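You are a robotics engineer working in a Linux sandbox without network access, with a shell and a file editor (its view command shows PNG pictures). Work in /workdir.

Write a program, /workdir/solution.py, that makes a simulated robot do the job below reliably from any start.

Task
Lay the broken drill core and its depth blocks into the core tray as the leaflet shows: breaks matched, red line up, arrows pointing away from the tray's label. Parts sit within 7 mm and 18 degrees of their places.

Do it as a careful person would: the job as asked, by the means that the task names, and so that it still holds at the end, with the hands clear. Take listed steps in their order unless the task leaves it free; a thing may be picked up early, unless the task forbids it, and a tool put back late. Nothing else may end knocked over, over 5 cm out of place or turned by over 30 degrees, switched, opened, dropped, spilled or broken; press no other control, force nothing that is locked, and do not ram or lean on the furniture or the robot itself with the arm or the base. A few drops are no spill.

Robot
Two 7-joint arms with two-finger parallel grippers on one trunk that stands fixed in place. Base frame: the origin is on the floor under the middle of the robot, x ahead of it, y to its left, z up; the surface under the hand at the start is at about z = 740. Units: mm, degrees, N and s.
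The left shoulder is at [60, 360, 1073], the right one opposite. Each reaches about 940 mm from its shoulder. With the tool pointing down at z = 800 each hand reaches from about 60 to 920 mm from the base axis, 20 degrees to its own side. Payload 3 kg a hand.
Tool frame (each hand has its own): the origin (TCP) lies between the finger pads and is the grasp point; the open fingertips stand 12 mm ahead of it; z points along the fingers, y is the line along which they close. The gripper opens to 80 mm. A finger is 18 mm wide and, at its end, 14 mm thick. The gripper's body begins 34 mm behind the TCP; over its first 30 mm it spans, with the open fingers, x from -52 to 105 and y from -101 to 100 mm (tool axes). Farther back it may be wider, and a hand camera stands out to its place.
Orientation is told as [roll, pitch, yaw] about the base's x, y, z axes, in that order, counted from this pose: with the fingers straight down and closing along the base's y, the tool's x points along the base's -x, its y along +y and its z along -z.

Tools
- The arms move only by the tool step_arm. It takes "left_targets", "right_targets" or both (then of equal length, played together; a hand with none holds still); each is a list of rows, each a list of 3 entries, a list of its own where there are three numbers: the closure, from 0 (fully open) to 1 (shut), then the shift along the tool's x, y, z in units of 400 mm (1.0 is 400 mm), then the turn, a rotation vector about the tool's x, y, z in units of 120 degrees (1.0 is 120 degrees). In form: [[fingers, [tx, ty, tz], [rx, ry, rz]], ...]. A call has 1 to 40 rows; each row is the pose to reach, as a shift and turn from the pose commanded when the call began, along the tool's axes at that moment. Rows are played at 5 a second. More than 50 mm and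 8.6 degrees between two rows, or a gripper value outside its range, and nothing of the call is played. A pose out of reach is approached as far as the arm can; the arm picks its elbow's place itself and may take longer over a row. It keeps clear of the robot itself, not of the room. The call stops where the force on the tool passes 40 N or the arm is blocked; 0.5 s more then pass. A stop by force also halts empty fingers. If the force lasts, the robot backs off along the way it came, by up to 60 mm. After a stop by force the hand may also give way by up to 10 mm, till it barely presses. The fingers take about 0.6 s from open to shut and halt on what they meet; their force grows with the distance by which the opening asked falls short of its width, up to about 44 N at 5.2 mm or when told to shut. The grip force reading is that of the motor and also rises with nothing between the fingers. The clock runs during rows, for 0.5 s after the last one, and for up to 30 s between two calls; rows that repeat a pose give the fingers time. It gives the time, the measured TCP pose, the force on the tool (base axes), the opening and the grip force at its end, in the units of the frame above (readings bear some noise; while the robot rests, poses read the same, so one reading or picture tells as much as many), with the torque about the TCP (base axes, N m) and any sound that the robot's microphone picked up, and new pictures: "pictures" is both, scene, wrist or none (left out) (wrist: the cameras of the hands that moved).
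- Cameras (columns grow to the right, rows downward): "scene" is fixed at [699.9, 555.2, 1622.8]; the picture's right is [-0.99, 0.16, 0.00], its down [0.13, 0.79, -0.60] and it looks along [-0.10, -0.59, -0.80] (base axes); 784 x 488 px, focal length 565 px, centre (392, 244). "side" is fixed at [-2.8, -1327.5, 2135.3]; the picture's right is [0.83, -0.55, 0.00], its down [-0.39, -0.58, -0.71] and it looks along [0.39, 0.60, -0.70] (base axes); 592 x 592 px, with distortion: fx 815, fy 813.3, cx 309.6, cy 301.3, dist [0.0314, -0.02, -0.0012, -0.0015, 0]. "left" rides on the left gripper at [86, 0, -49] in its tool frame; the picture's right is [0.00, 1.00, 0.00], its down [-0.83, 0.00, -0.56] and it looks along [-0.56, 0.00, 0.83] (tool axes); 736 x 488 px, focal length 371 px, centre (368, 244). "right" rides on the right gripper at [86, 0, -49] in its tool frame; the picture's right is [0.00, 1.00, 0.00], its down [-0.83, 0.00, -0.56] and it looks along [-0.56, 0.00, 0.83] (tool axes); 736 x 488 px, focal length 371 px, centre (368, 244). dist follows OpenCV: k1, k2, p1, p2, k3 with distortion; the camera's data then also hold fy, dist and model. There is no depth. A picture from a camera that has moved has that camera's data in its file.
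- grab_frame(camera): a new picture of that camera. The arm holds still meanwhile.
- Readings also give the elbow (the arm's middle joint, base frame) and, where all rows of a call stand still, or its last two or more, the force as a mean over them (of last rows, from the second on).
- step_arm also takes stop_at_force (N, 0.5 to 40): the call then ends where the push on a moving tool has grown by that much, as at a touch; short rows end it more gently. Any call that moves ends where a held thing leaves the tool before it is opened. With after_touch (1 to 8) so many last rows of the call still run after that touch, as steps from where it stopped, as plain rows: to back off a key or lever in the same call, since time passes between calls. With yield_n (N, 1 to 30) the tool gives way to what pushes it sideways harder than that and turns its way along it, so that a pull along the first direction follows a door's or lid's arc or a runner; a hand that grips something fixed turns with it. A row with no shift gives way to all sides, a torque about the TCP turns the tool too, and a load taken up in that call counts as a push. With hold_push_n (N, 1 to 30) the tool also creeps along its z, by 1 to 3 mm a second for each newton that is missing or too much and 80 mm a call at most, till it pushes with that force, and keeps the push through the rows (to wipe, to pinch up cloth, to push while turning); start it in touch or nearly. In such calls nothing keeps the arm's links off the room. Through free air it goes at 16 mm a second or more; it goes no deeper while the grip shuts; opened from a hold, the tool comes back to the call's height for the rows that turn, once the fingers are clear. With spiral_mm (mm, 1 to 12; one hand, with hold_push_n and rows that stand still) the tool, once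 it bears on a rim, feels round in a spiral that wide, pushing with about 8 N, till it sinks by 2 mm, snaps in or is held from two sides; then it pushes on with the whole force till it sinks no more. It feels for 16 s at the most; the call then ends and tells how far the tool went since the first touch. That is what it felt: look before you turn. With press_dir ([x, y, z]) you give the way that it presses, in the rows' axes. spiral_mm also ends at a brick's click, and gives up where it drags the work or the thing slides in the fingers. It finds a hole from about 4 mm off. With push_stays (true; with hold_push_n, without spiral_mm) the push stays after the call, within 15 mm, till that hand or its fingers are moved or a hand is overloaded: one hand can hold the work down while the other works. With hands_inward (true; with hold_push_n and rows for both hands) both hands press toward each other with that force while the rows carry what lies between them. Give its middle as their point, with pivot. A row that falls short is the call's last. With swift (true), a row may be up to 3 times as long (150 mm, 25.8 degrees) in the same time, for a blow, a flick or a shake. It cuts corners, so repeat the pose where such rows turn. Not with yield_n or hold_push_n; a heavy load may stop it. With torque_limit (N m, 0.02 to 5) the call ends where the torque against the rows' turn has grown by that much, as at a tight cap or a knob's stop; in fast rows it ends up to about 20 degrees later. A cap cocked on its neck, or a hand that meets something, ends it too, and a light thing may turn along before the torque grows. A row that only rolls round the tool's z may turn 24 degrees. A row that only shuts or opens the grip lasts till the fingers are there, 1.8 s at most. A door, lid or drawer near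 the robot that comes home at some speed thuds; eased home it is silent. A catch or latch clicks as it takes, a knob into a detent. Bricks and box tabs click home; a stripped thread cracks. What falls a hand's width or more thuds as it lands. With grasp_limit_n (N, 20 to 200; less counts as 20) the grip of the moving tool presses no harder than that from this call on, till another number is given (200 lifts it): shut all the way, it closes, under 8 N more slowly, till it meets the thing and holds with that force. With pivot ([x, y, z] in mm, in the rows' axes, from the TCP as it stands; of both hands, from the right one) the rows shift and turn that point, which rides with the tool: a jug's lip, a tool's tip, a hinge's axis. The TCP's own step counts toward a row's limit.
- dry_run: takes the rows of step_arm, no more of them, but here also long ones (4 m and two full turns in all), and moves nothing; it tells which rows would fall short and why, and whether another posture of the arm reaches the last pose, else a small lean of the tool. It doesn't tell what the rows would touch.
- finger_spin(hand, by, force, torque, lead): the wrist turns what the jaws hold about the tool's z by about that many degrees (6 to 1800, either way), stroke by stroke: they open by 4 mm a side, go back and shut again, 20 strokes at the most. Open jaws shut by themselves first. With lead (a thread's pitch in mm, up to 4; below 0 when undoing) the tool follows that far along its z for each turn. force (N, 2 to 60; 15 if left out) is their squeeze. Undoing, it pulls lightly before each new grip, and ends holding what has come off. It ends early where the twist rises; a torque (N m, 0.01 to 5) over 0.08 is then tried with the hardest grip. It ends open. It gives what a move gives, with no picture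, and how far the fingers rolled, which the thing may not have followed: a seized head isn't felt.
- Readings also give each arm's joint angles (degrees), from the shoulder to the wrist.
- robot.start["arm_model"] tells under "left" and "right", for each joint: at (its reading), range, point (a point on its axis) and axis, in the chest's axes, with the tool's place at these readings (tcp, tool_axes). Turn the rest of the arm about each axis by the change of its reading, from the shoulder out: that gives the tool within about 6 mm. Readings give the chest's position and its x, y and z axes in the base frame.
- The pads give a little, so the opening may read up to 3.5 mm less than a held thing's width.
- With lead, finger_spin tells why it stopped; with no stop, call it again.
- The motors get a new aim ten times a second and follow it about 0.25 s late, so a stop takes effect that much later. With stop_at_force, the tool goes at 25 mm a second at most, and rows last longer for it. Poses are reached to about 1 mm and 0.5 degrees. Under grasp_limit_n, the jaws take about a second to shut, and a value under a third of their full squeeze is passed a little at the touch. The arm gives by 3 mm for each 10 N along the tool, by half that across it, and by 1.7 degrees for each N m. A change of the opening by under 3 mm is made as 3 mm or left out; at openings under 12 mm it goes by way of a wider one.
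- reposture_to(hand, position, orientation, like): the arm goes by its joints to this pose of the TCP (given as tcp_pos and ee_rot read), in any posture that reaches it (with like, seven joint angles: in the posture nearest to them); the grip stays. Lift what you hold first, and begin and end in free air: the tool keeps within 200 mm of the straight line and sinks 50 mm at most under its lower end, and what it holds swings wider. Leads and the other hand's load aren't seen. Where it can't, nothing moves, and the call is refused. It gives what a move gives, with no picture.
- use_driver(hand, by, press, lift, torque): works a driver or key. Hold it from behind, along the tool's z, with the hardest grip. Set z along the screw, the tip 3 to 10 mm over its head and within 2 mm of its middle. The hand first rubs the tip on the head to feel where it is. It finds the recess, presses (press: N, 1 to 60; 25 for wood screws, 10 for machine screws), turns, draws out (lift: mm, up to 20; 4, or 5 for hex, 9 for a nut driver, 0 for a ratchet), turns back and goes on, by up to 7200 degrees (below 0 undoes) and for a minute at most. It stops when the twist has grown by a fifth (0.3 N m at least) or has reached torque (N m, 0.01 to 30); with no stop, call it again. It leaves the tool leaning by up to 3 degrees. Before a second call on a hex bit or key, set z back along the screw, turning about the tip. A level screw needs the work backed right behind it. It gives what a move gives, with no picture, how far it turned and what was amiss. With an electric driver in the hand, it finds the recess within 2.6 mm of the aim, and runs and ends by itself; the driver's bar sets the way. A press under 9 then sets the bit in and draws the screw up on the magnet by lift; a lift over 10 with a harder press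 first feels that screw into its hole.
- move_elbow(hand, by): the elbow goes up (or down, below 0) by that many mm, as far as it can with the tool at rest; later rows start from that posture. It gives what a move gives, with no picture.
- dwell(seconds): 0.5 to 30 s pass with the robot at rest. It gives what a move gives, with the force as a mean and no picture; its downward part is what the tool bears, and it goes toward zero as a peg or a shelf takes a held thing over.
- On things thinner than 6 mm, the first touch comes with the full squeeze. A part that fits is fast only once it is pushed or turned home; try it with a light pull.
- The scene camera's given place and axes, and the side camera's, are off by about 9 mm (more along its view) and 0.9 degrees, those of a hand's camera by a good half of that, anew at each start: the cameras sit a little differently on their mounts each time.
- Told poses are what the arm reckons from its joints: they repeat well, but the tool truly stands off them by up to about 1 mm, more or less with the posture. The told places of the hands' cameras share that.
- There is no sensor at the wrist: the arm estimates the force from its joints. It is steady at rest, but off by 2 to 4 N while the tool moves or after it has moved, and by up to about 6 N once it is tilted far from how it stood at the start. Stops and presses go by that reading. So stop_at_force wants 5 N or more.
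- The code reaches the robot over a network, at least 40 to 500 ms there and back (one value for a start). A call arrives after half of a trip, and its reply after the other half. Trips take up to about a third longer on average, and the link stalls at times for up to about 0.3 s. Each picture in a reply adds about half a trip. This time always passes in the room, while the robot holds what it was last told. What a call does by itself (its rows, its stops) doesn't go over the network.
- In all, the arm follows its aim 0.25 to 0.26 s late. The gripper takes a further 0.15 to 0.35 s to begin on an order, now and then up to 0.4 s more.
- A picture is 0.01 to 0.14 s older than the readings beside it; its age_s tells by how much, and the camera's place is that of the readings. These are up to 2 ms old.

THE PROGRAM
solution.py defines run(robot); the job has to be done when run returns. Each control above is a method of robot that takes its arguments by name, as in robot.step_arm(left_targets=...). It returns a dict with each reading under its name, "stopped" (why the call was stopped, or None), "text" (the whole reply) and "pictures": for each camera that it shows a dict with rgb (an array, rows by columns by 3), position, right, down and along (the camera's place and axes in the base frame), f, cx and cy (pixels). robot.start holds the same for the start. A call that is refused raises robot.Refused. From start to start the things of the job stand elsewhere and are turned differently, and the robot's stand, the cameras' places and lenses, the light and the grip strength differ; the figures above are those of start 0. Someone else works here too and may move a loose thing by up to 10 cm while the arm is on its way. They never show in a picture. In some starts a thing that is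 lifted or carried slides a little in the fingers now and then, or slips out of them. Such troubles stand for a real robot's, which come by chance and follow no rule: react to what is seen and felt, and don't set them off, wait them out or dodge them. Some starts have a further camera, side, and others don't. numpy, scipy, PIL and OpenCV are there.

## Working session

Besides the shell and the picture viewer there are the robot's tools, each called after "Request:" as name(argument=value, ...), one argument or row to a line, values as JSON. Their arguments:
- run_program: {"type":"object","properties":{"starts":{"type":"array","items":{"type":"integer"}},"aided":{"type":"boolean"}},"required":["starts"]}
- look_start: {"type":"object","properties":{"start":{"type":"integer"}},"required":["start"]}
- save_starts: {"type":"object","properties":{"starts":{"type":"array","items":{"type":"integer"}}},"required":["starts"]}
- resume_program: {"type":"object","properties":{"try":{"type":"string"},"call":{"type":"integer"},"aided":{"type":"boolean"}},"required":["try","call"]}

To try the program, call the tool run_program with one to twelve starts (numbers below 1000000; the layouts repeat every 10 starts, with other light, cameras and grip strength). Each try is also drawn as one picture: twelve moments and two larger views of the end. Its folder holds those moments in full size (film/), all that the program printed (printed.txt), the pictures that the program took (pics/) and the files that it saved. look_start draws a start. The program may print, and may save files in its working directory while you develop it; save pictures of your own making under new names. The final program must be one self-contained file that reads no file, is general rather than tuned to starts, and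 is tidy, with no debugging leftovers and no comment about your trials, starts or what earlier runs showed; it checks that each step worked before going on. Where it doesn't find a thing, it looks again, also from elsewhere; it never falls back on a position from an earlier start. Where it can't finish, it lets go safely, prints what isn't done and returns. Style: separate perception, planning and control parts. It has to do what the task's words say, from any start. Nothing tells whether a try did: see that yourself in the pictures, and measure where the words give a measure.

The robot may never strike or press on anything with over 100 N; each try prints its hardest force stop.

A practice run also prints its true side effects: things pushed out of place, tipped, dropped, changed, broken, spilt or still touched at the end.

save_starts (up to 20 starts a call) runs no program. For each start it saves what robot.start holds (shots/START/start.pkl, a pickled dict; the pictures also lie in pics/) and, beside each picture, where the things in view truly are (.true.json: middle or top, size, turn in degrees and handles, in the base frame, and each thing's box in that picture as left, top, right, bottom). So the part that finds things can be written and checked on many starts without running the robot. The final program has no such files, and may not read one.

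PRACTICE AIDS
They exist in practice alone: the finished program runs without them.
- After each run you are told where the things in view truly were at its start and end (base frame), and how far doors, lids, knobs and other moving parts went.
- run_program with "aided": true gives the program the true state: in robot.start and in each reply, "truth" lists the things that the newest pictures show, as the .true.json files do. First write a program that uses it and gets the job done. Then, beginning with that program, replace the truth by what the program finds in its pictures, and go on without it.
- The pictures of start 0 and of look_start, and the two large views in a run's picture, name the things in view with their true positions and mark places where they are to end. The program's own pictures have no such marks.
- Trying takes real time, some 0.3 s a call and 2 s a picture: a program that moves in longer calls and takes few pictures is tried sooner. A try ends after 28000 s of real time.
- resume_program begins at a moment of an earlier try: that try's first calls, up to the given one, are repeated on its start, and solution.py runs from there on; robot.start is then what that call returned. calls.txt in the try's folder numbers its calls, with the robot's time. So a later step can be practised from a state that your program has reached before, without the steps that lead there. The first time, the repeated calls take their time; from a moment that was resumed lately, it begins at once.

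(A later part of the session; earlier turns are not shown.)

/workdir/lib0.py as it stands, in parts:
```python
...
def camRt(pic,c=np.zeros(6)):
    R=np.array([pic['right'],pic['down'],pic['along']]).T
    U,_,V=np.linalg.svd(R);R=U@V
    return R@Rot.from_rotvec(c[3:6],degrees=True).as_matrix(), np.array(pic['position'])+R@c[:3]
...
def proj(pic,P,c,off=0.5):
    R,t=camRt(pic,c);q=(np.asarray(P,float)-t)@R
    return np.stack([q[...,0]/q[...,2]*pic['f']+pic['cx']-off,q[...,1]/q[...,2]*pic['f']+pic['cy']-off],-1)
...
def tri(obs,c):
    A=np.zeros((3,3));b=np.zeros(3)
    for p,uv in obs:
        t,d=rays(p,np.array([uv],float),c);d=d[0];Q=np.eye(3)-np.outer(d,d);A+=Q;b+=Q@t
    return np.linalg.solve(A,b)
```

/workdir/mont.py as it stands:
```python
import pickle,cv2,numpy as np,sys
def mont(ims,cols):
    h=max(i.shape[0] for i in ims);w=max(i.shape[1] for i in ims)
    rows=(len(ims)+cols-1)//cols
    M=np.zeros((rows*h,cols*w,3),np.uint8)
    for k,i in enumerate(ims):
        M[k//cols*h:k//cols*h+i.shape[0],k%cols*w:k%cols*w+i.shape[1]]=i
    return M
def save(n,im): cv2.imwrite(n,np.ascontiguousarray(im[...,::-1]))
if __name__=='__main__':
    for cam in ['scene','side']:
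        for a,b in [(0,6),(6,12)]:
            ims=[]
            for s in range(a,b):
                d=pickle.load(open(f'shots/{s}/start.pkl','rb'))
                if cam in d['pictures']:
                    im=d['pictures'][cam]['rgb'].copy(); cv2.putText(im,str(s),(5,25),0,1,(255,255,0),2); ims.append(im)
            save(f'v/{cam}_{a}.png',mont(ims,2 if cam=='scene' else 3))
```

View /workdir/v/a.png

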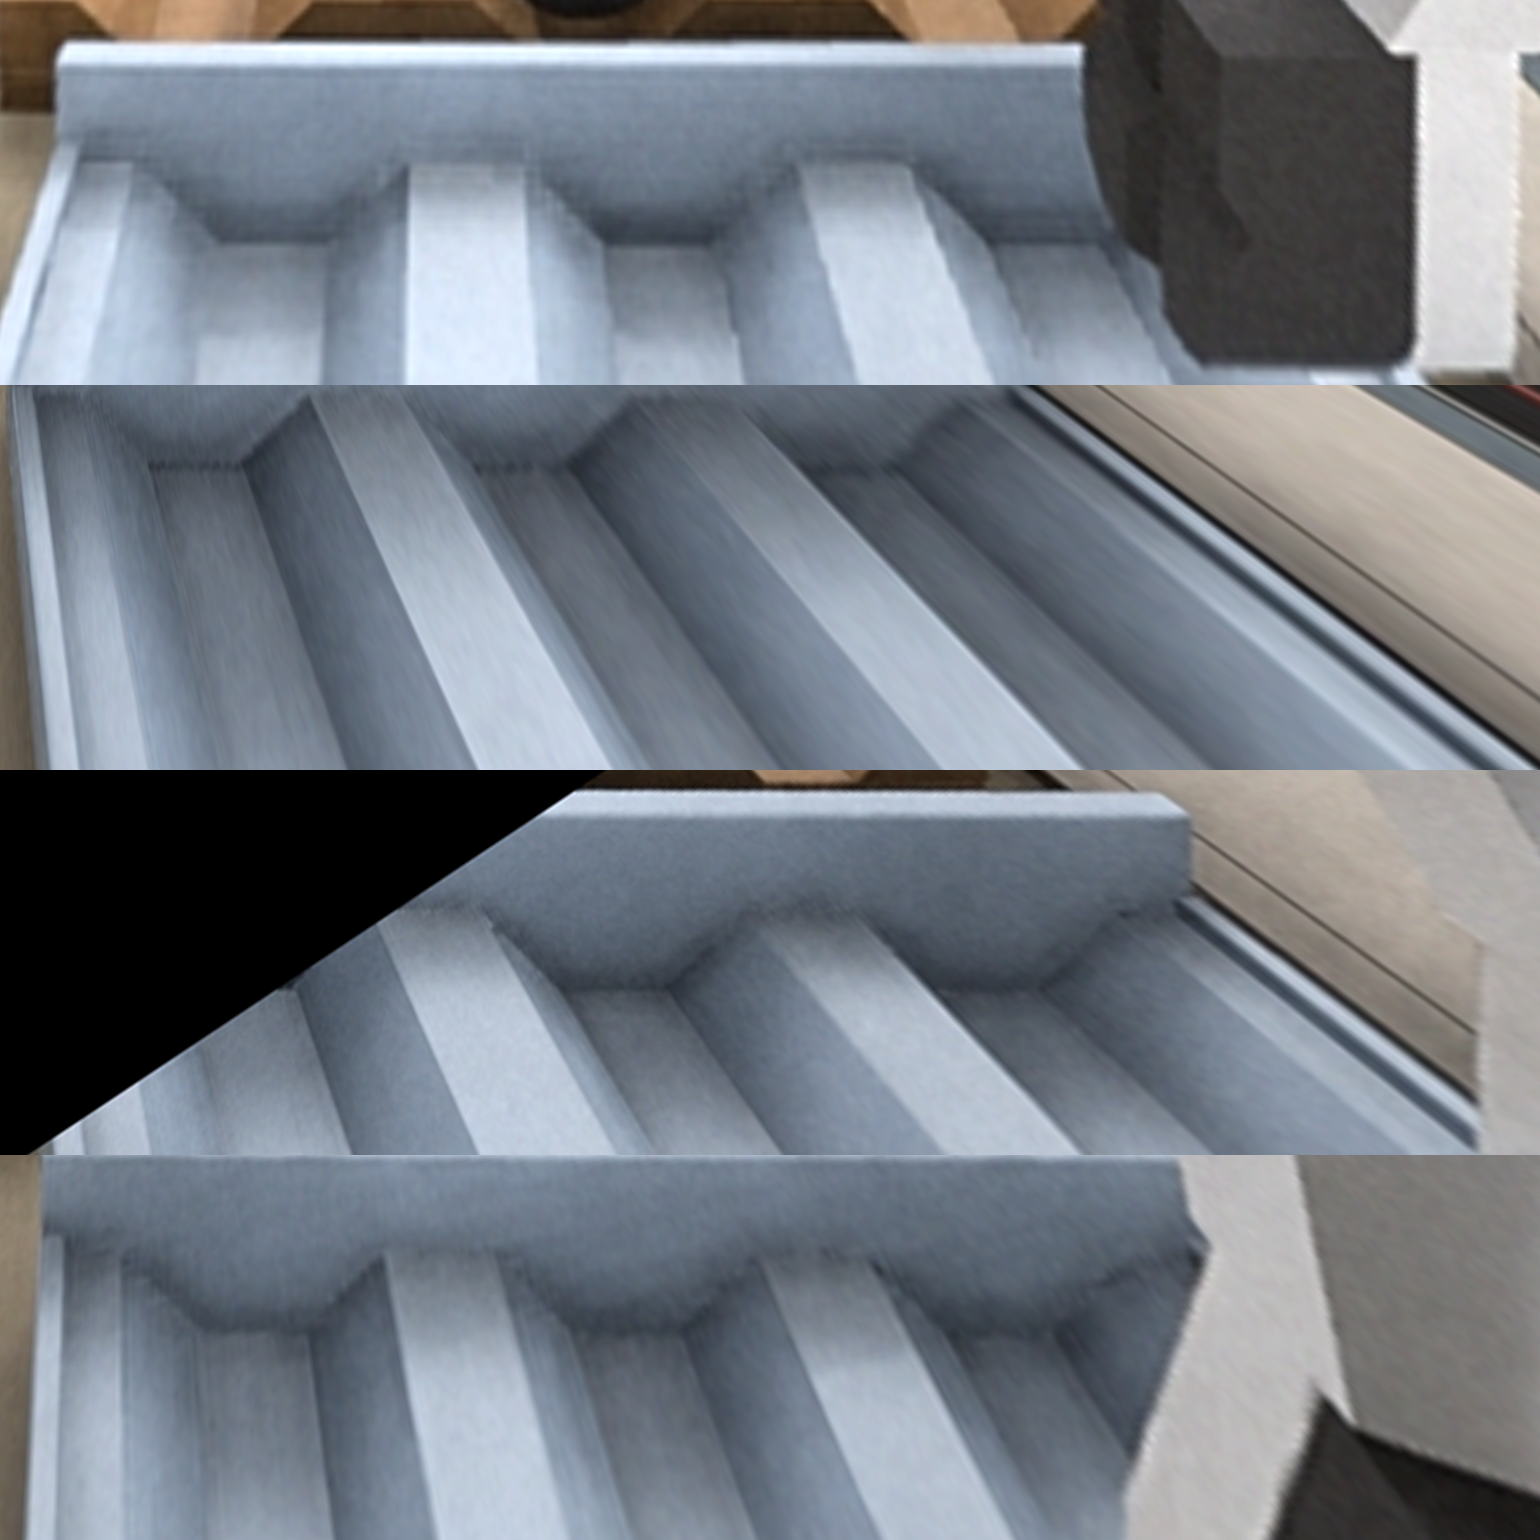

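```bash
cd /workdir && python3 - <<'E'
from lib0 import *
o=pickle.load(open('runs/004_start2/out.pkl','rb'))
save('v/a.png',np.clip(mont([o[i]['pictures']['right']['rgb'] for i in (16,19,23,26,40,45)],2)*1.3,0,255).astype(np.uint8))
E
```

```text
(no output)
```

View /workdir/v/a.png

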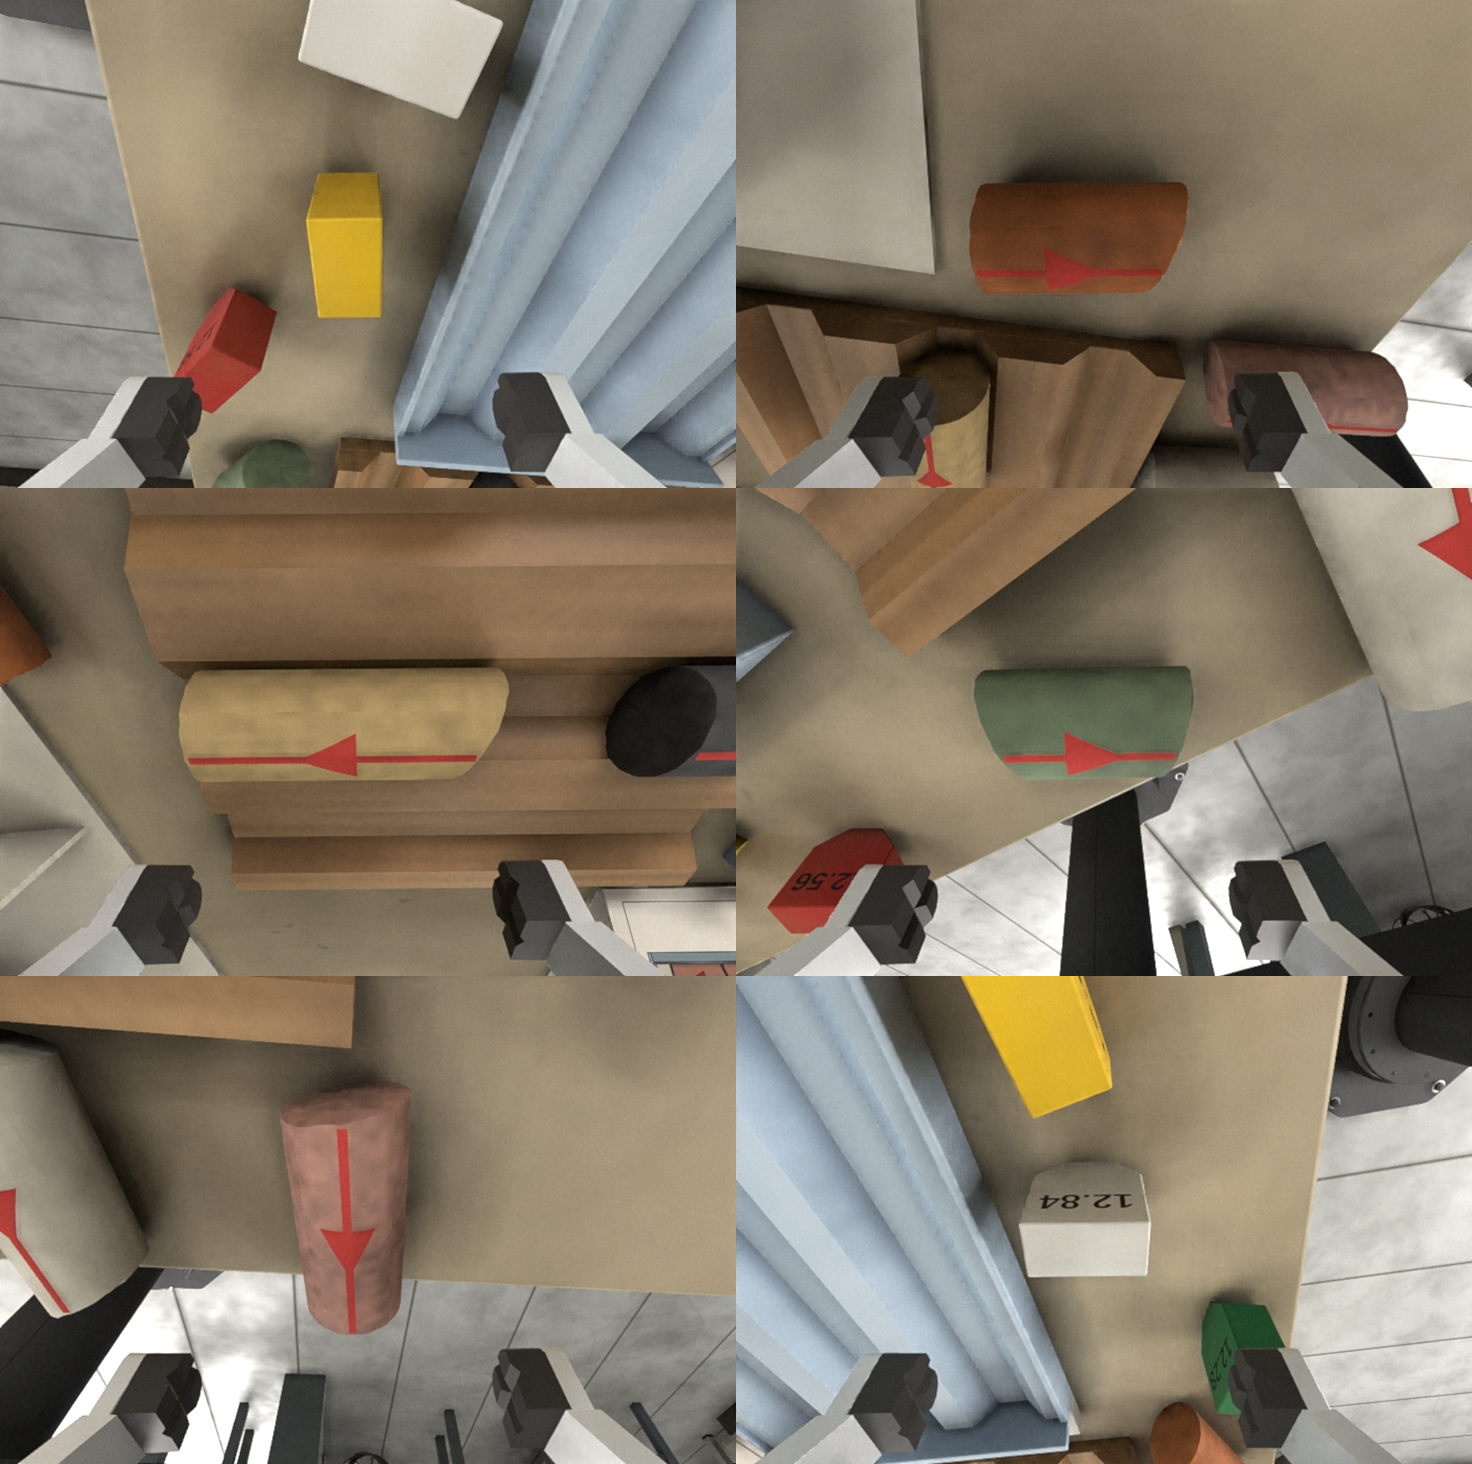

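```bash
cd /workdir && cat > fit_tray.py <<'E'
from lib0 import *
from scipy.ndimage import map_coordinates
names='x y yaw z L tw W hw hf hr hrim rimw pitch fw cw lab hl'.split()
def height(q,X,Y):
    g=dict(zip(names,q));a=abs(Y);d=abs((Y+g['pitch']/2)%g['pitch']-g['pitch']/2)
    h=np.interp(d,[g['fw'],g['cw']],[g['hf'],g['hr']])
    h=np.where(a>g['W']-g['rimw'],g['hrim'],h);h=np.where(abs(X)>g['L'],g['hw'],h)
    h=np.where(X<-g['L']-g['tw'],g['hl'],h)
    return np.where((a>g['W'])|(X>g['L']+g['tw'])|(X<-g['lab']),0,h)
def segs(q):
    g=dict(zip(names,q));L=g['L'];W=g['W'];S=[]
    for k in(-1,0,1):
        for s in(-1,1):
            for w,h in((g['fw'],g['hf']),(g['cw'],g['hr'])): S.append(([-L+15,k*g['pitch']+s*w,h],[L-15,k*g['pitch']+s*w,h]))
    for s in(-1,1):
        S.append(([-L,s*W,g['hrim']],[L,s*W,g['hrim']]));S.append(([-L,s*(W-g['rimw']),g['hrim']],[L,s*(W-g['rimw']),g['hrim']]))
        for X in(L,L+g['tw']):S.append(([s*X,-W,g['hw']],[s*X,W,g['hw']]))
        S.append(([-L,s*W,0],[L,s*W,0]))
    S.append(([L+g['tw'],-W,0],[L+g['tw'],W,0]))
    S.append(([-g['lab'],-W,g['hl']],[-g['lab'],W,g['hl']]))
    S=np.array(S);t=np.linspace(.04,.96,24)[None,:,None]
    P=(S[:,:1]*(1-t)+S[:,1:]*t).reshape(-1,3);D=np.repeat(S[:,1]-S[:,0],24,0);D/=np.linalg.norm(D,axis=1,keepdims=True)
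    return P,D
def W(q,P): return P@Rot.from_euler('z',q[2],degrees=True).as_matrix().T+[q[0],q[1],q[3]]
def run(pics,c,q,M):
    for rng in (8,6,4,3,3,2,2):
        obs=[]
        for p in pics:
            P,D=segs(q);R,t=camRt(p,c);tl=(t-[q[0],q[1],q[3]])@Rot.from_euler('z',q[2],degrees=True).as_matrix()
            d=tl-P;d/=np.linalg.norm(d,axis=1,keepdims=True)
            Q=P[:,None]+d[:,None]*np.arange(1,60,1.)[None,:,None]
            vis=(Q[...,2]>height(q,Q[...,0],Q[...,1])).all(1)&(((W(q,P)-t)@R)[:,2]>20)
            uv=proj(p,W(q,P),c);tn=proj(p,W(q,P+D),c)-uv;tn/=np.linalg.norm(tn,axis=1,keepdims=True);n=tn[:,::-1]*[1,-1]
            vis&=(uv[:,0]>10)&(uv[:,0]<726)&(uv[:,1]>10)&(uv[:,1]<478)&~((uv[:,1]>340)&(abs(uv[:,0]-368)>110))
            im=np.log(cv2.GaussianBlur(p['rgb'].astype(np.float32),(0,0),.7)+5)
            o=np.arange(-rng-1,rng+1.01,.25)
            X=(uv[:,None]+n[:,None]*o[None,:,None])
            pr=sum(cv2.remap(im,*(X+tn[:,None]*k).astype(np.float32).transpose(2,0,1).copy(),cv2.INTER_CUBIC) for k in range(-3,4))/7
            g=np.linalg.norm(pr[:,8:]-pr[:,:-8],axis=2);k=g.argmax(1);vis&=(g.max(1)>.04)&(k>0)&(k<g.shape[1]-1)
            obs.append((vis,(uv+n*o[4:-4][k][:,None])[vis],n[vis]))
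        def fun(z):
            P,_=segs(z[:17]);Pw=W(z[:17],P)
            return np.concatenate([((proj(p,Pw[v],z[17:23]+z[23+6*i:29+6*i])-u)*n).sum(1) for i,(p,(v,u,n)) in enumerate(zip(pics,obs))])
        def fun2(z):
            r=fun(z);s=rng/4
            return np.r_[np.sign(r)*s*np.sqrt(np.log1p((r/s)**2)),z[23:]*np.tile([3,3,3,20,20,20],len(pics)),(z[4:17]-q0[4:])*(30 if rng>5 else .1)]
        r=least_squares(fun2,np.r_[q,c,np.zeros(6*len(pics))],max_nfev=15);q=r.x[:17];c=r.x[17:23]
    print({a:round(float(b),2) for a,b in zip(names,q)},c,np.median(abs(r.fun)));print(r.x[23:].reshape(-1,6).std(0))
    return q,c,obs
q0=np.array([730,-250,-90,740,150,4,88,30,4,16,18,3,56,7.7,19.7,179,4.])
o=pickle.load(open('runs/002_start0/out.pkl','rb'))
pics=[x['pictures']['right'] for x in o];pics=[pics[i] for i in (0,4,6,10,11,12,13,14,15,16)]
q,c,obs=run(pics,np.array([0.8724, 1.8045, -11.8871, 0.3385, -0.0679, -0.2235]),q0.copy(),None)
ims=[]
for p,(v,u,n) in list(zip(pics,obs))[4:]:
    im=np.clip(p['rgb']*1.6,0,255).astype(np.uint8)
    for a in proj(p,W(q,segs(q)[0])[v],c): cv2.circle(im,tuple(np.round(a).astype(int).tolist()),1,(255,0,0),-1)
    ims.append(im)
save('v/a.png',mont(ims,2))
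o=pickle.load(open('runs/004_start2/out.pkl','rb'))
pics=[x['pictures']['right'] for x in o[:16]];pics=pics[:6]+pics[9:]
q0[1]=-100
run(pics,np.array([6.3636, -2.136, -2.0278, 0.006, -0.1645, 0.6518]),q0.copy(),None)
E
time python3 fit_tray.py
```

```text
{'x': 731.89, 'y': -250.4, 'yaw': -89.7, 'z': 737.96, 'L': 151.52, 'tw': 1.96, 'W': 88.15, 'hw': 26.48, 'hf': 3.21, 'hr': 14.27, 'hrim': 16.53, 'rimw': 2.45, 'pitch': 57.16, 'fw': 8.56, 'cw': 20.35, 'lab': 176.83, 'hl': 6.22} [ 0.8  -1.33 -5.16  0.16  0.01 -0.39] 0.22802716420719582
[0.12 0.37 0.2  0.03 0.01 0.02]
{'x': 732.59, 'y': -98.44, 'yaw': -90.0, 'z': 735.62, 'L': 152.05, 'tw': 5.86, 'W': 90.29, 'hw': 30.87, 'hf': 8.55, 'hr': 21.19, 'hrim': 23.35, 'rimw': 3.15, 'pitch': 58.25, 'fw': 8.74, 'cw': 20.2, 'lab': 177.7, 'hl': 10.63} [ 5.64 -3.24 -2.05 -0.3  -0.07  0.62] 0.27112798774901803
[0.14 0.13 0.1  0.01 0.02 0.01]
real	0m37.264s
user	0m59.967s
sys	0m0.327s
```

View /workdir/v/a.png

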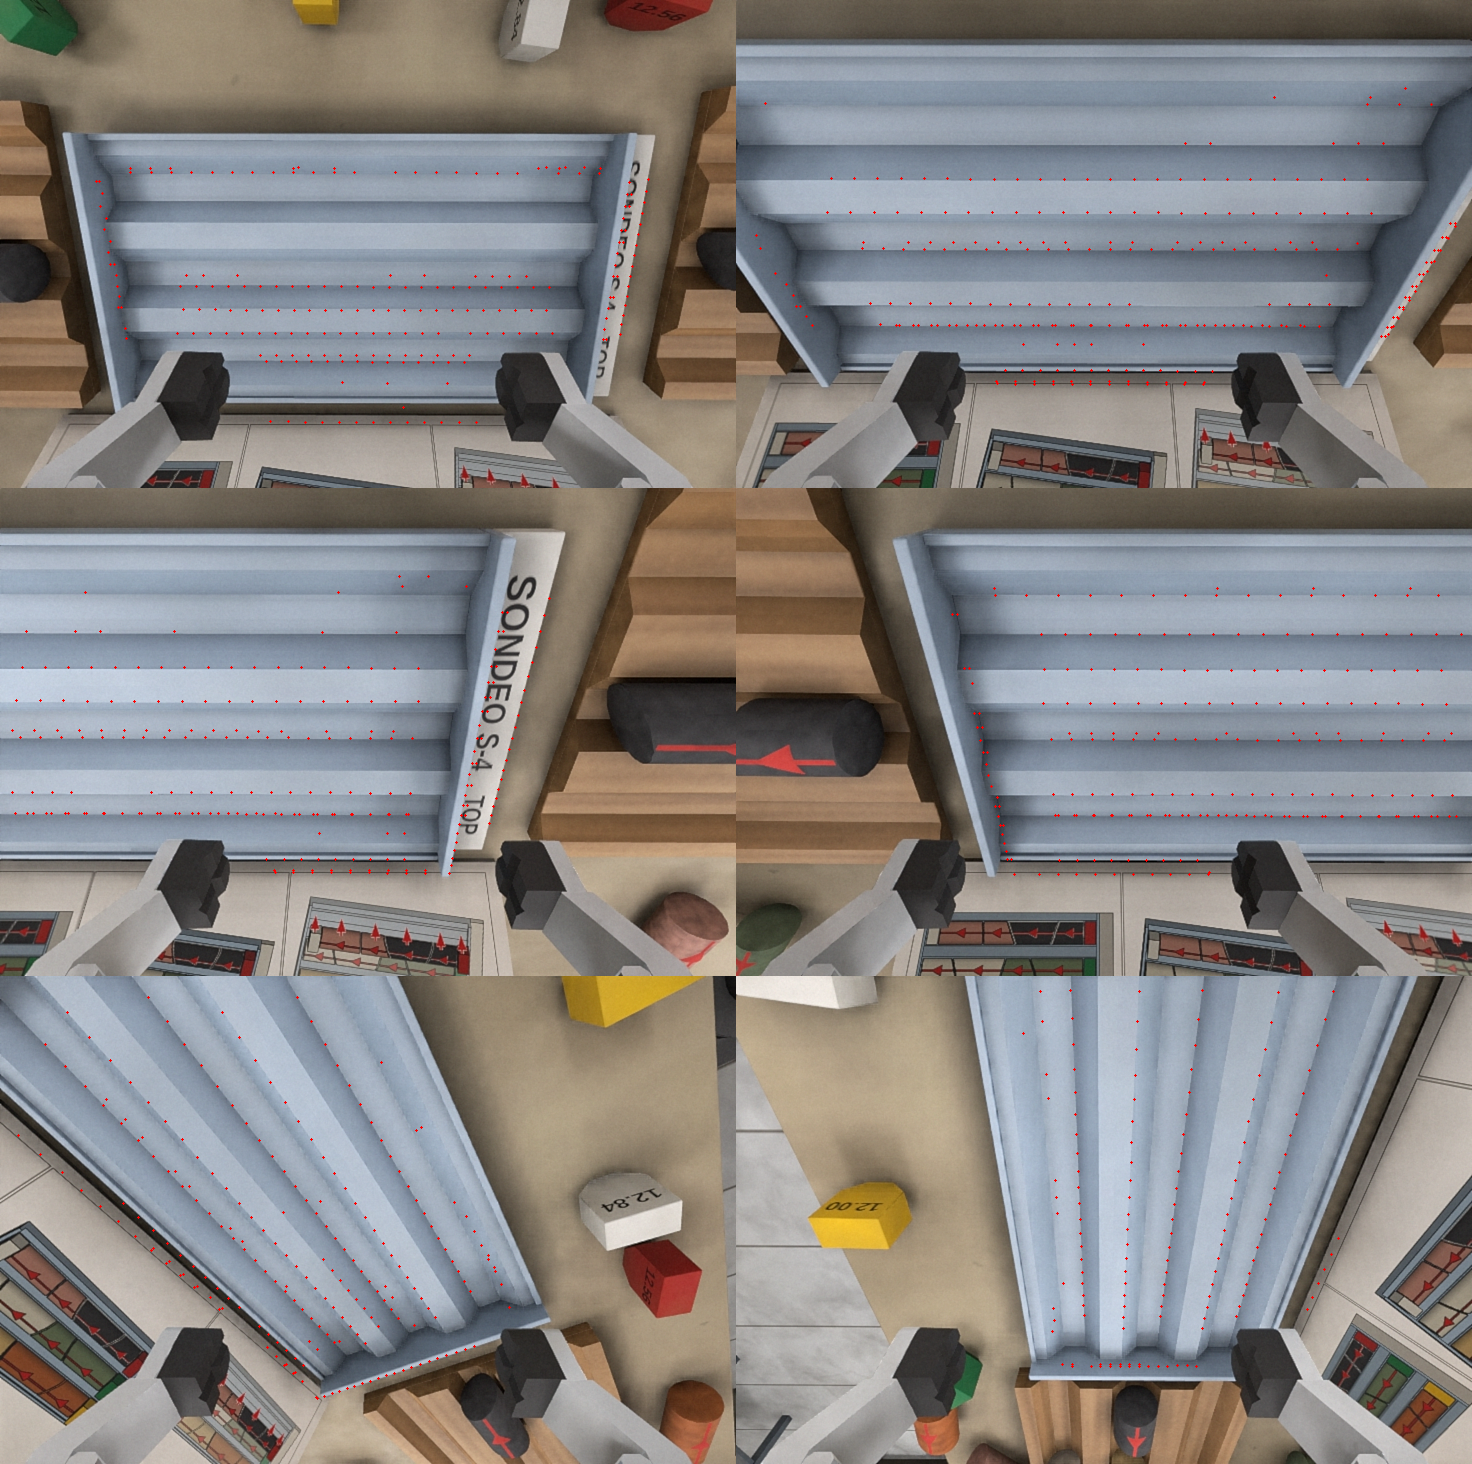

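```bash
cd /workdir && python3 - <<'E'
from lib0 import *
o=pickle.load(open('runs/002_start0/out.pkl','rb'))
p=[x['pictures']['right'] for x in o]
c=np.array([0.8724, 1.8045, -11.8871, 0.3385, -0.0679, -0.2235])
print(tri([(p[13],(515.5,50.5)),(p[11],(637,134)),(p[15],(550,347))],c))
print(tri([(p[13],(449.5,388.5)),(p[12],(613,387)),(p[15],(322,419))],c))
print(tri([(p[14],(157.5,52.5)),(p[11],(64,133)),(p[16],(294,405))],c))
print(tri([(p[14],(251.5,388.5)),(p[12],(87,387))],c))
E
sed -i 's/q0=np.array(\[730,-250,-90,740,150,4,88,30,4,16,18,3,56,7.7,19.7,179,4.\])/q0=np.array([float(a) for a in __import__("sys").argv[1].split(",")])/' fit_tray.py
```

```text
[ 624.89 -100.55  773.46]
[807.71 -98.55 770.16]
[ 625.63 -416.81  773.89]
[ 808.38 -418.64  770.97]
```

```bash
cd /workdir && sed -i 's/q0\[1\]=-100/q0[1]=-108.5/; s/for rng in (8,6,4,3,3,2,2)/for rng in (8,6,5,5,4,3,3,2,2)/' fit_tray.py && export OMP_NUM_THREADS=1 OPENBLAS_NUM_THREADS=1 && time python3 fit_tray.py 716,-258.5,-90,740,155,4,90.5,32,4,16,18,3.5,58,8,20.3,184,4
```

```text
{'x': 715.33, 'y': -259.03, 'yaw': -89.9, 'z': 740.01, 'L': 154.63, 'tw': 4.9, 'W': 91.09, 'hw': 31.23, 'hf': 4.6, 'hr': 16.58, 'hrim': 19.22, 'rimw': 3.88, 'pitch': 58.02, 'fw': 8.55, 'cw': 20.48, 'lab': 196.81, 'hl': -14.8} [  0.79   1.18 -11.37   0.3   -0.06  -0.22] 0.13911468790331016
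[0.11 0.11 0.15 0.01 0.01 0.01]
{'x': 715.22, 'y': -112.44, 'yaw': -89.99, 'z': 742.04, 'L': 156.75, 'tw': 4.86, 'W': 91.26, 'hw': 30.45, 'hf': 3.24, 'hr': 15.51, 'hrim': 17.78, 'rimw': 4.12, 'pitch': 58.03, 'fw': 8.5, 'cw': 20.53, 'lab': 180.05, 'hl': 10.3} [ 5.59 -1.69 -2.03  0.   -0.09  0.63] 0.19373722002933208
[0.09 0.09 0.13 0.01 0.01 0.02]
real	0m31.675s
user	0m31.419s
sys	0m0.236s
```

View /workdir/v/a.png

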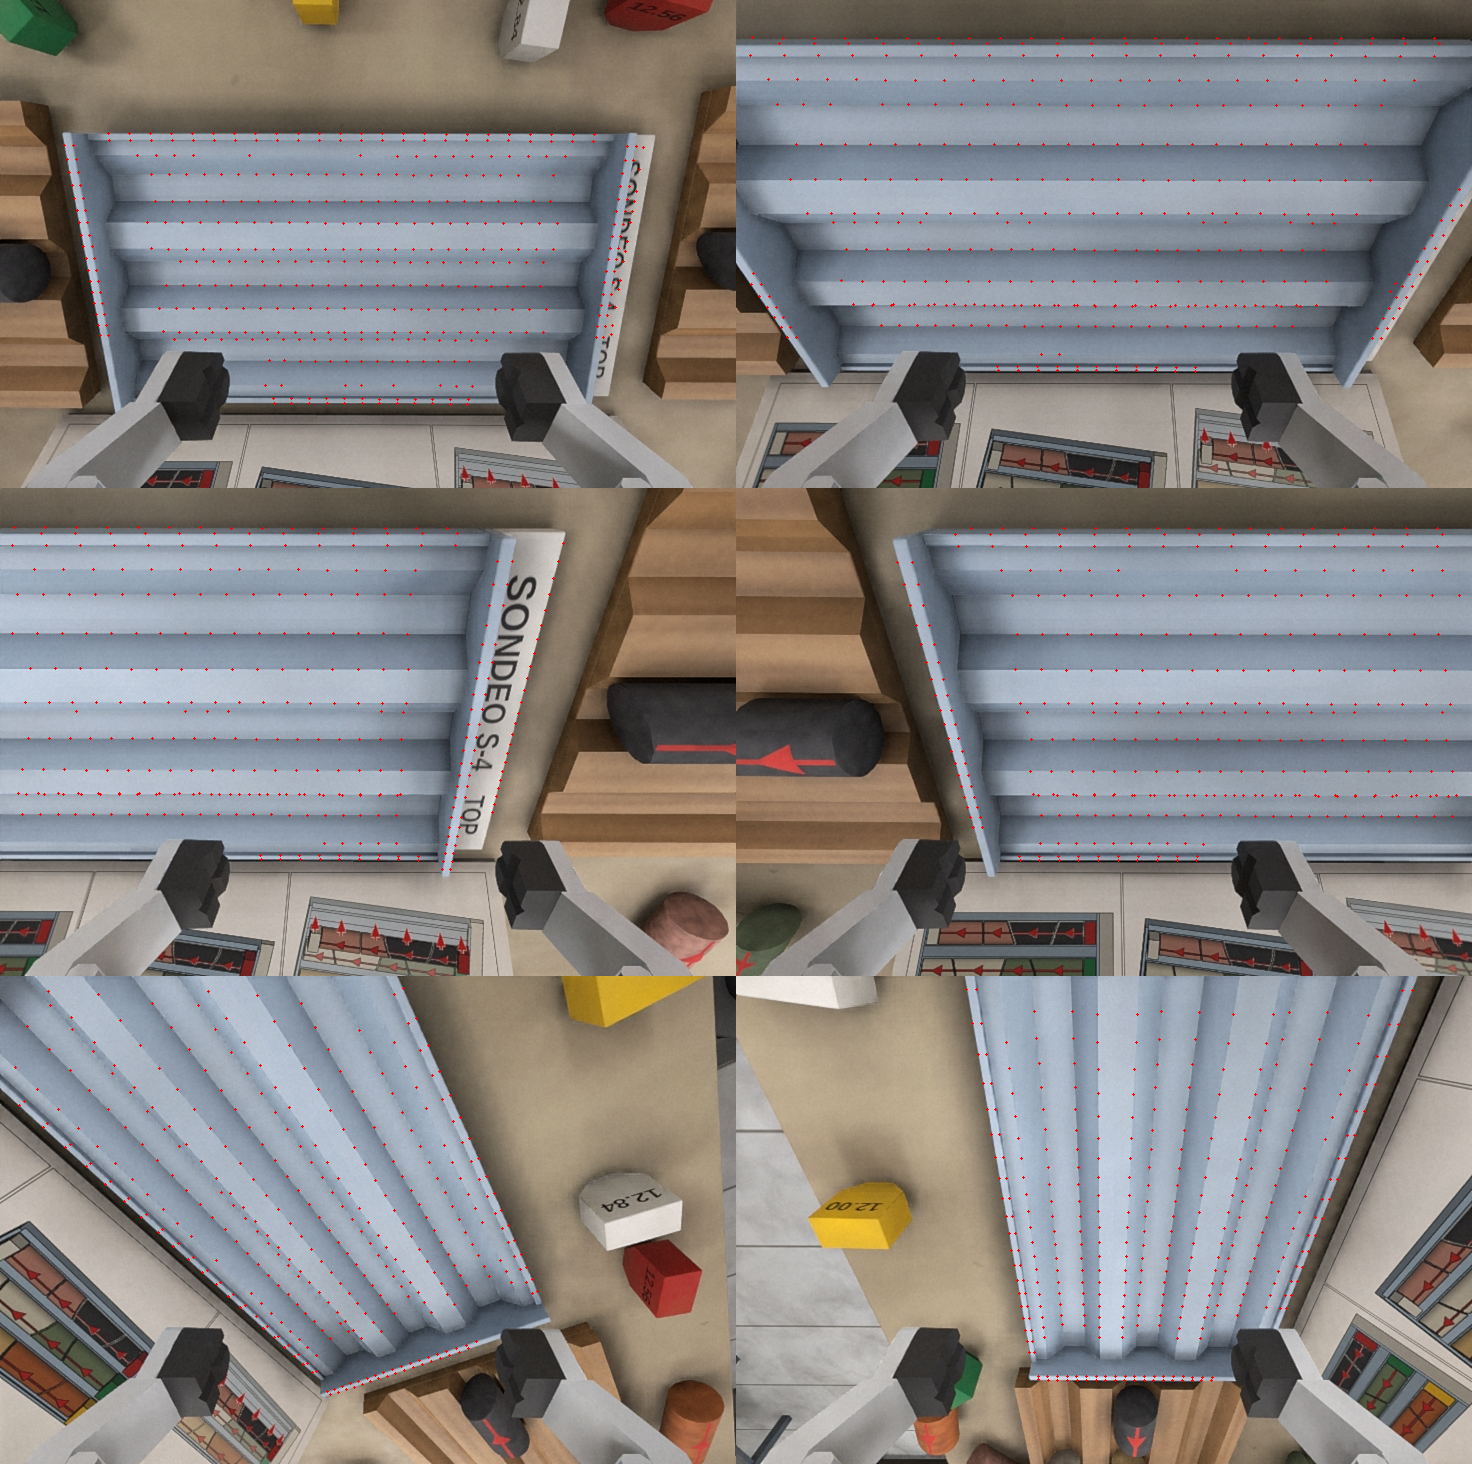

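```bash
cd /workdir && python3 - <<'E'
from lib0 import *
o=pickle.load(open('runs/004_start2/out.pkl','rb'))
pics=[x['pictures']['right'] for x in o[:16]]
c=np.array([5.59,-1.69,-2.03,0,-.09,.63]);s=11
for i in (7,8):
  yy,ss=np.meshgrid(np.arange(-185,-325,-1/s),np.arange(110,30,-1/s))
  z=740+ss*np.cos(np.radians(30));P=np.stack([824+.577*(z-740),yy,z],-1)
  uv=proj(pics[i],P,c).astype(np.float32)
  im=cv2.remap(pics[i]['rgb'].astype(np.float32),uv[...,0],uv[...,1],cv2.INTER_CUBIC)
  g=im.mean(2)
  def lo(v,a,b): return a+np.argmin(v[a:b])
  # outline lines: outer faces of the walls, long sides
  T=[lo(g[:,x-20:x+20].mean(1),55,112) for x in(260,1000)];B=[lo(g[:,x-20:x+20].mean(1),765,830) for x in(260,1000,1350)]
  print(T,B)
  y0=(T[0]+B[0])/2;sy=(B[0]-T[0])/182
  from scipy.signal import find_peaks
  for Y in(29,-29,-85):
      v=g[int(y0-Y*sy)-8:int(y0-Y*sy)+8].mean(0);print(Y,find_peaks(-v,prominence=5)[0])
  pk=find_peaks(-g[int(y0+29*sy)-8:int(y0+29*sy)+8].mean(0),prominence=5)[0]
  a=pk[(pk>170)&(pk<230)];b=pk[(pk>1390)&(pk<1460)];x0=(a.mean()+b.mean())/2;sx=(b.mean()-a.mean())/314
  print('scale',sx,sy,(pk-x0)/sx)
  for row in(58,0,-58):
      for dy in(12,-12):
          y=int(round(y0-(row+dy)*sy));v=im[y-1:y+2].mean(0)
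          d=np.linalg.norm(v[4:]-v[:-4],axis=1);e=(find_peaks(d,prominence=12)[0]+2-x0)/sx
          print(row,dy,np.round(e[abs(e)<156],1).tolist())
      for dy in (4,):
          y=int(round(y0-(row+dy)*sy));v=im[y-1:y+2].mean(0);r=np.log(v[:,0]/v[:,1]);d=r[4:]-r[:-4]
          print('  arrow base',np.round((find_peaks(d,height=.15,distance=30)[0]+2-x0)/sx,1))
E
```

```text
[np.int64(83), np.int64(83)] [np.int64(786), np.int64(787), np.int64(788)]
29 [  21   37   74   98  194  213  727 1417 1435 1501]
-29 [  20   37   52   98  153  194  214 1198 1417 1434 1501]
-85 [  20   36   54   96  192  213  741 1417 1434 1456 1501]
scale 3.890127388535032 3.8626373626373627 [-204.3  -199.93 -196.07 -184.25 -170.11 -159.57 -154.43   98.52  154.81  159.19  176.41]
58 12 [-155.2, -152.6, -132.6, -129.8, -68.8, -67.5, 6.7, 11.4, 67.2, 71.5, 151.0, 152.5, 155.8]
58 -12 [-155.2, -152.9, -133.4, -130.0, -80.7, -77.3, -75.3, 13.4, 17.8, 55.6, 59.7, 150.7, 152.8, 155.8]
  arrow base [-154.2 -132.1 -110.2  -70.4  -37.7   30.9  101.3]
0 12 [-155.5, -152.9, -130.3, -52.9, -48.0, 10.6, 12.9, 15.5, 86.7, 91.3, 150.4, 153.0, 154.0, 155.6]
0 -12 [-155.2, -152.4, -132.1, -129.8, -42.1, -38.0, 4.7, 6.7, 9.3, 95.7, 100.3, 150.7, 152.8, 154.0, 155.8]
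  arrow base [-133.6  -95.6  -24.9   45.3  116.5]
-58 12 [-155.2, -152.6, -132.6, -130.0, -77.6, -74.7, -8.4, -5.6, -3.3, 47.6, 49.4, 50.4, 52.2, 129.1, 132.5, 151.0, 155.8]
-58 -12 [-155.5, -133.1, -131.3, -85.5, -82.7, -79.9, 3.1, 5.5, 8.3, 51.2, 53.8, 56.1, 128.9, 132.5, 151.0, 155.8]
  arrow base [-153.9 -111.5  -44.9   -1.    18.6   84.6]
[np.int64(82), np.int64(82)] [np.int64(786), np.int64(787), np.int64(786)]
29 [  22   38   72   98  195  215  931 1419 1436 1480 1503]
-29 [  22   38   54   99  161  194  215 1092 1419 1436 1503]
-85 [  22   38   53   99  195  215  727 1384 1419 1436 1503]
scale 3.894904458598726 3.868131868131868 [-203.86 -199.75 -195.64 -184.09 -168.17 -159.7  -154.3    70.86  154.82  159.18  176.38]
58 12 [-154.8, -152.5, -133.8, -129.9, -70.6, -68.6, -67.3, 6.9, 11.6, 67.0, 71.4, 150.5, 152.5, 155.6]
58 -12 [-154.8, -152.5, -133.3, -129.9, -80.4, -78.6, -77.3, -75.2, 13.6, 18.2, 55.7, 60.1, 150.7, 152.5, 154.0, 155.6]
  arrow base [-153.8 -109.6  -70.3  -37.2   31.1  101.2]
0 12 [-155.1, -152.0, -131.7, -129.7, -52.4, -47.8, 11.0, 13.6, 15.7, 87.0, 91.1, 150.5, 152.8, 153.8, 155.8]
0 -12 [-154.8, -152.3, -129.7, -41.6, -37.5, 4.9, 6.9, 8.0, 9.8, 95.8, 100.4, 150.7, 152.8, 155.8]
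  arrow base [-133.3  -95.8  -24.4   45.4  116.6]
-58 12 [-155.1, -132.7, -131.2, -77.3, -74.7, -71.9, -8.0, -5.4, -3.1, 47.5, 49.6, 50.8, 52.9, 128.6, 130.7, 132.7, 151.2, 155.6]
-58 -12 [-155.1, -130.9, -129.1, -85.0, -82.4, -79.6, 3.3, 5.6, 8.2, 51.3, 53.7, 55.7, 128.6, 132.5, 151.0, 153.0, 154.3, 155.6]
  arrow base [-153.3 -111.2  -44.4   -0.8   19.    84.5]
```

```bash
cd /workdir && mkdir -p src && cat > src/base0.py <<'E'
import pickle
import cv2
import numpy as np
from scipy.spatial.transform import Rotation
DOWN = np.diag([-1.0, 1.0, -1.0])
SIGN = {"left": 1, "right": -1}
def pose(position=(0, 0, 0), yaw=0.0, pitch=0.0, roll=0.0):
    T = np.eye(4)
    T[:3, :3] = Rotation.from_euler("ZYX", [yaw, pitch, roll], degrees=True).as_matrix()
    T[:3, 3] = position
    return T
def tool_pose(position, yaw=0.0, pitch=0.0, roll=0.0):
    T = pose(position, yaw, pitch, roll); T[:3, :3] = T[:3, :3] @ DOWN
    return T
def apply(T,P): return np.asarray(P,float)@T[:3,:3].T+T[:3,3]
def split(T, side):
    up = -T[:3, 2]
    axis = np.array([-up[1], up[0], 0.0]); s = np.linalg.norm(axis)
    lean = axis / max(s, 1e-9) * np.degrees(np.arctan2(s, up[2]))
    rest = Rotation.from_rotvec(-lean, degrees=True).as_matrix() @ T[:3, :3] @ DOWN
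    yaw = np.degrees(np.arctan2(rest[1, 0], rest[0, 0]))
    mid = np.degrees(np.arctan2(T[1, 3] - 360 * SIGN[side], T[0, 3] - 60)) - 45 * SIGN[side]
    return np.r_[T[:3, 3], lean[:2], (yaw - mid + 180) % 360 - 180 + mid]
def join(v):
    T = tool_pose(v[:3], v[5]); T[:3, :3] = Rotation.from_rotvec([v[3], v[4], 0], degrees=True).as_matrix() @ T[:3, :3]
    return T
OUT=[]
class Arm:
    def __init__(s, robot, side):
        s.robot, s.side, s.opening = robot, side, 80.0
        s.read(robot.start)
    def read(s, o):
        r, p, y = o[s.side + "_ee_rot"]
        s.pose = tool_pose(o[s.side + "_tcp_pos"], y, p, r); s.o=o
        s.gap = o[s.side + "_finger_gap"]; s.force=np.array(o[s.side+'_wrist_force'])
    def play(s, poses, tag=None, **k):
        rows = []
        for T in poses:
            D = np.linalg.inv(s.pose) @ T
            rows.append([1 - s.opening / 80, (D[:3, 3] / 400).tolist(), (Rotation.from_matrix(D[:3, :3]).as_rotvec(degrees=True) / 120).tolist()])
        if tag: k.setdefault('pictures','wrist')
        o = s.robot.step_arm(**{s.side + "_targets": rows}, **k); s.read(o)
        if tag: o['tag']=tag;o['side']=s.side;OUT.append(o)
        extra=[l for l in o['text'].split('\n') if not l.startswith(('clock','left_','right_','chest','left joints','right joints'))]
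        if extra or o['stopped']: print('  !',o['clock'],o['stopped'],extra)
        return not o['stopped'] and 'out of reach' not in o['text']
    def move(s, T, tag=None, step=40, **k):
        a, b = split(s.pose, s.side), split(T, s.side)
        n = int(max(np.linalg.norm((b - a)[:3]) / step, np.linalg.norm((b - a)[3:]) / 7.5)) + 1
        P = [join(a + (b - a) * i / n) for i in range(1, n + 1)]
        while len(P) > 22:
            if not s.play(P[:20], **k): return False
            P = P[20:]
        return s.play(P + P[-1:], tag, **k)
    def grip(s,opening,tag=None,**k):
        s.opening=opening; return s.play([s.pose]*3,tag,**k)
def park(side): return tool_pose([430,430*SIGN[side],1010])
E
cat > src/collect.py <<'E'
def run(robot):
    arms={s:Arm(robot,s) for s in SIGN}
    arms['right'].move(park('right'))
    for side,ys in (('left',(90,130,360,400)),('right',(-110,-150,-380,-420,-630,-670))):
        for y in ys: arms[side].move(tool_pose([520,y,1020],0,-6),'survey')
        arms[side].move(park(side))
    xx,yy=np.meshgrid(np.arange(450,1000,2.),np.arange(-800,500,2.));P=np.stack([xx,yy,xx*0+755],-1)
    vote=0;seen=0
    for o in OUT:
        p=o['pictures'][o['side']];q=(P-p['position'])@np.array([p['right'],p['down'],p['along']]).T
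        u=(q[...,0]/q[...,2]*p['f']+p['cx']).astype(np.float32);v=(q[...,1]/q[...,2]*p['f']+p['cy']).astype(np.float32)
        l=np.log(cv2.GaussianBlur(p['rgb'].astype(np.float32),(0,0),1.5)+3);b=((l[...,2]-l[...,0])>.1).astype(np.float32)
        ok=(u>0)&(u<735)&(v>0)&(v<340)
        vote=vote+cv2.remap(b,u,v,1)*ok;seen=seen+ok
    m=cv2.morphologyEx((vote>.5*seen).astype(np.uint8),cv2.MORPH_OPEN,np.ones((9,9)))
    n,lab,st,cen=cv2.connectedComponentsWithStats(m);k=1+st[1:,4].argmax();c=cen[k]*2+[450,-800];print('tray',c,st[k]*2)
    if not(690<c[0]<800 and -300<c[1]<0 and st[k,4]>11000):
        pickle.dump(dict(truth=robot.start['truth'],out=OUT),open('out.pkl','wb'));return
    for side,a in arms.items():
        g=SIGN[side];p=np.array([c[0]-85,c[1]+g*130,900])
        for dp,y,pt in (((30,0,0),0,-15),((0,0,0),85*g,0),((-20,0,0),0,12),((0,g*20,0),-85*g,0)):
            a.move(tool_pose(p+dp,y,pt),'cal')
        a.move(tool_pose([c[0]+10,c[1]+g*330,930],0,-5),'far')
        a.grip(36,'finger');a.grip(80)
        a.move(tool_pose([560,c[1]+g*330,980]))
        a.move(park(side))
    pickle.dump(dict(truth=robot.start['truth'],out=OUT),open('out.pkl','wb'))
E
cat src/base0.py src/collect.py > solution.py
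```

```text
(no output)
```

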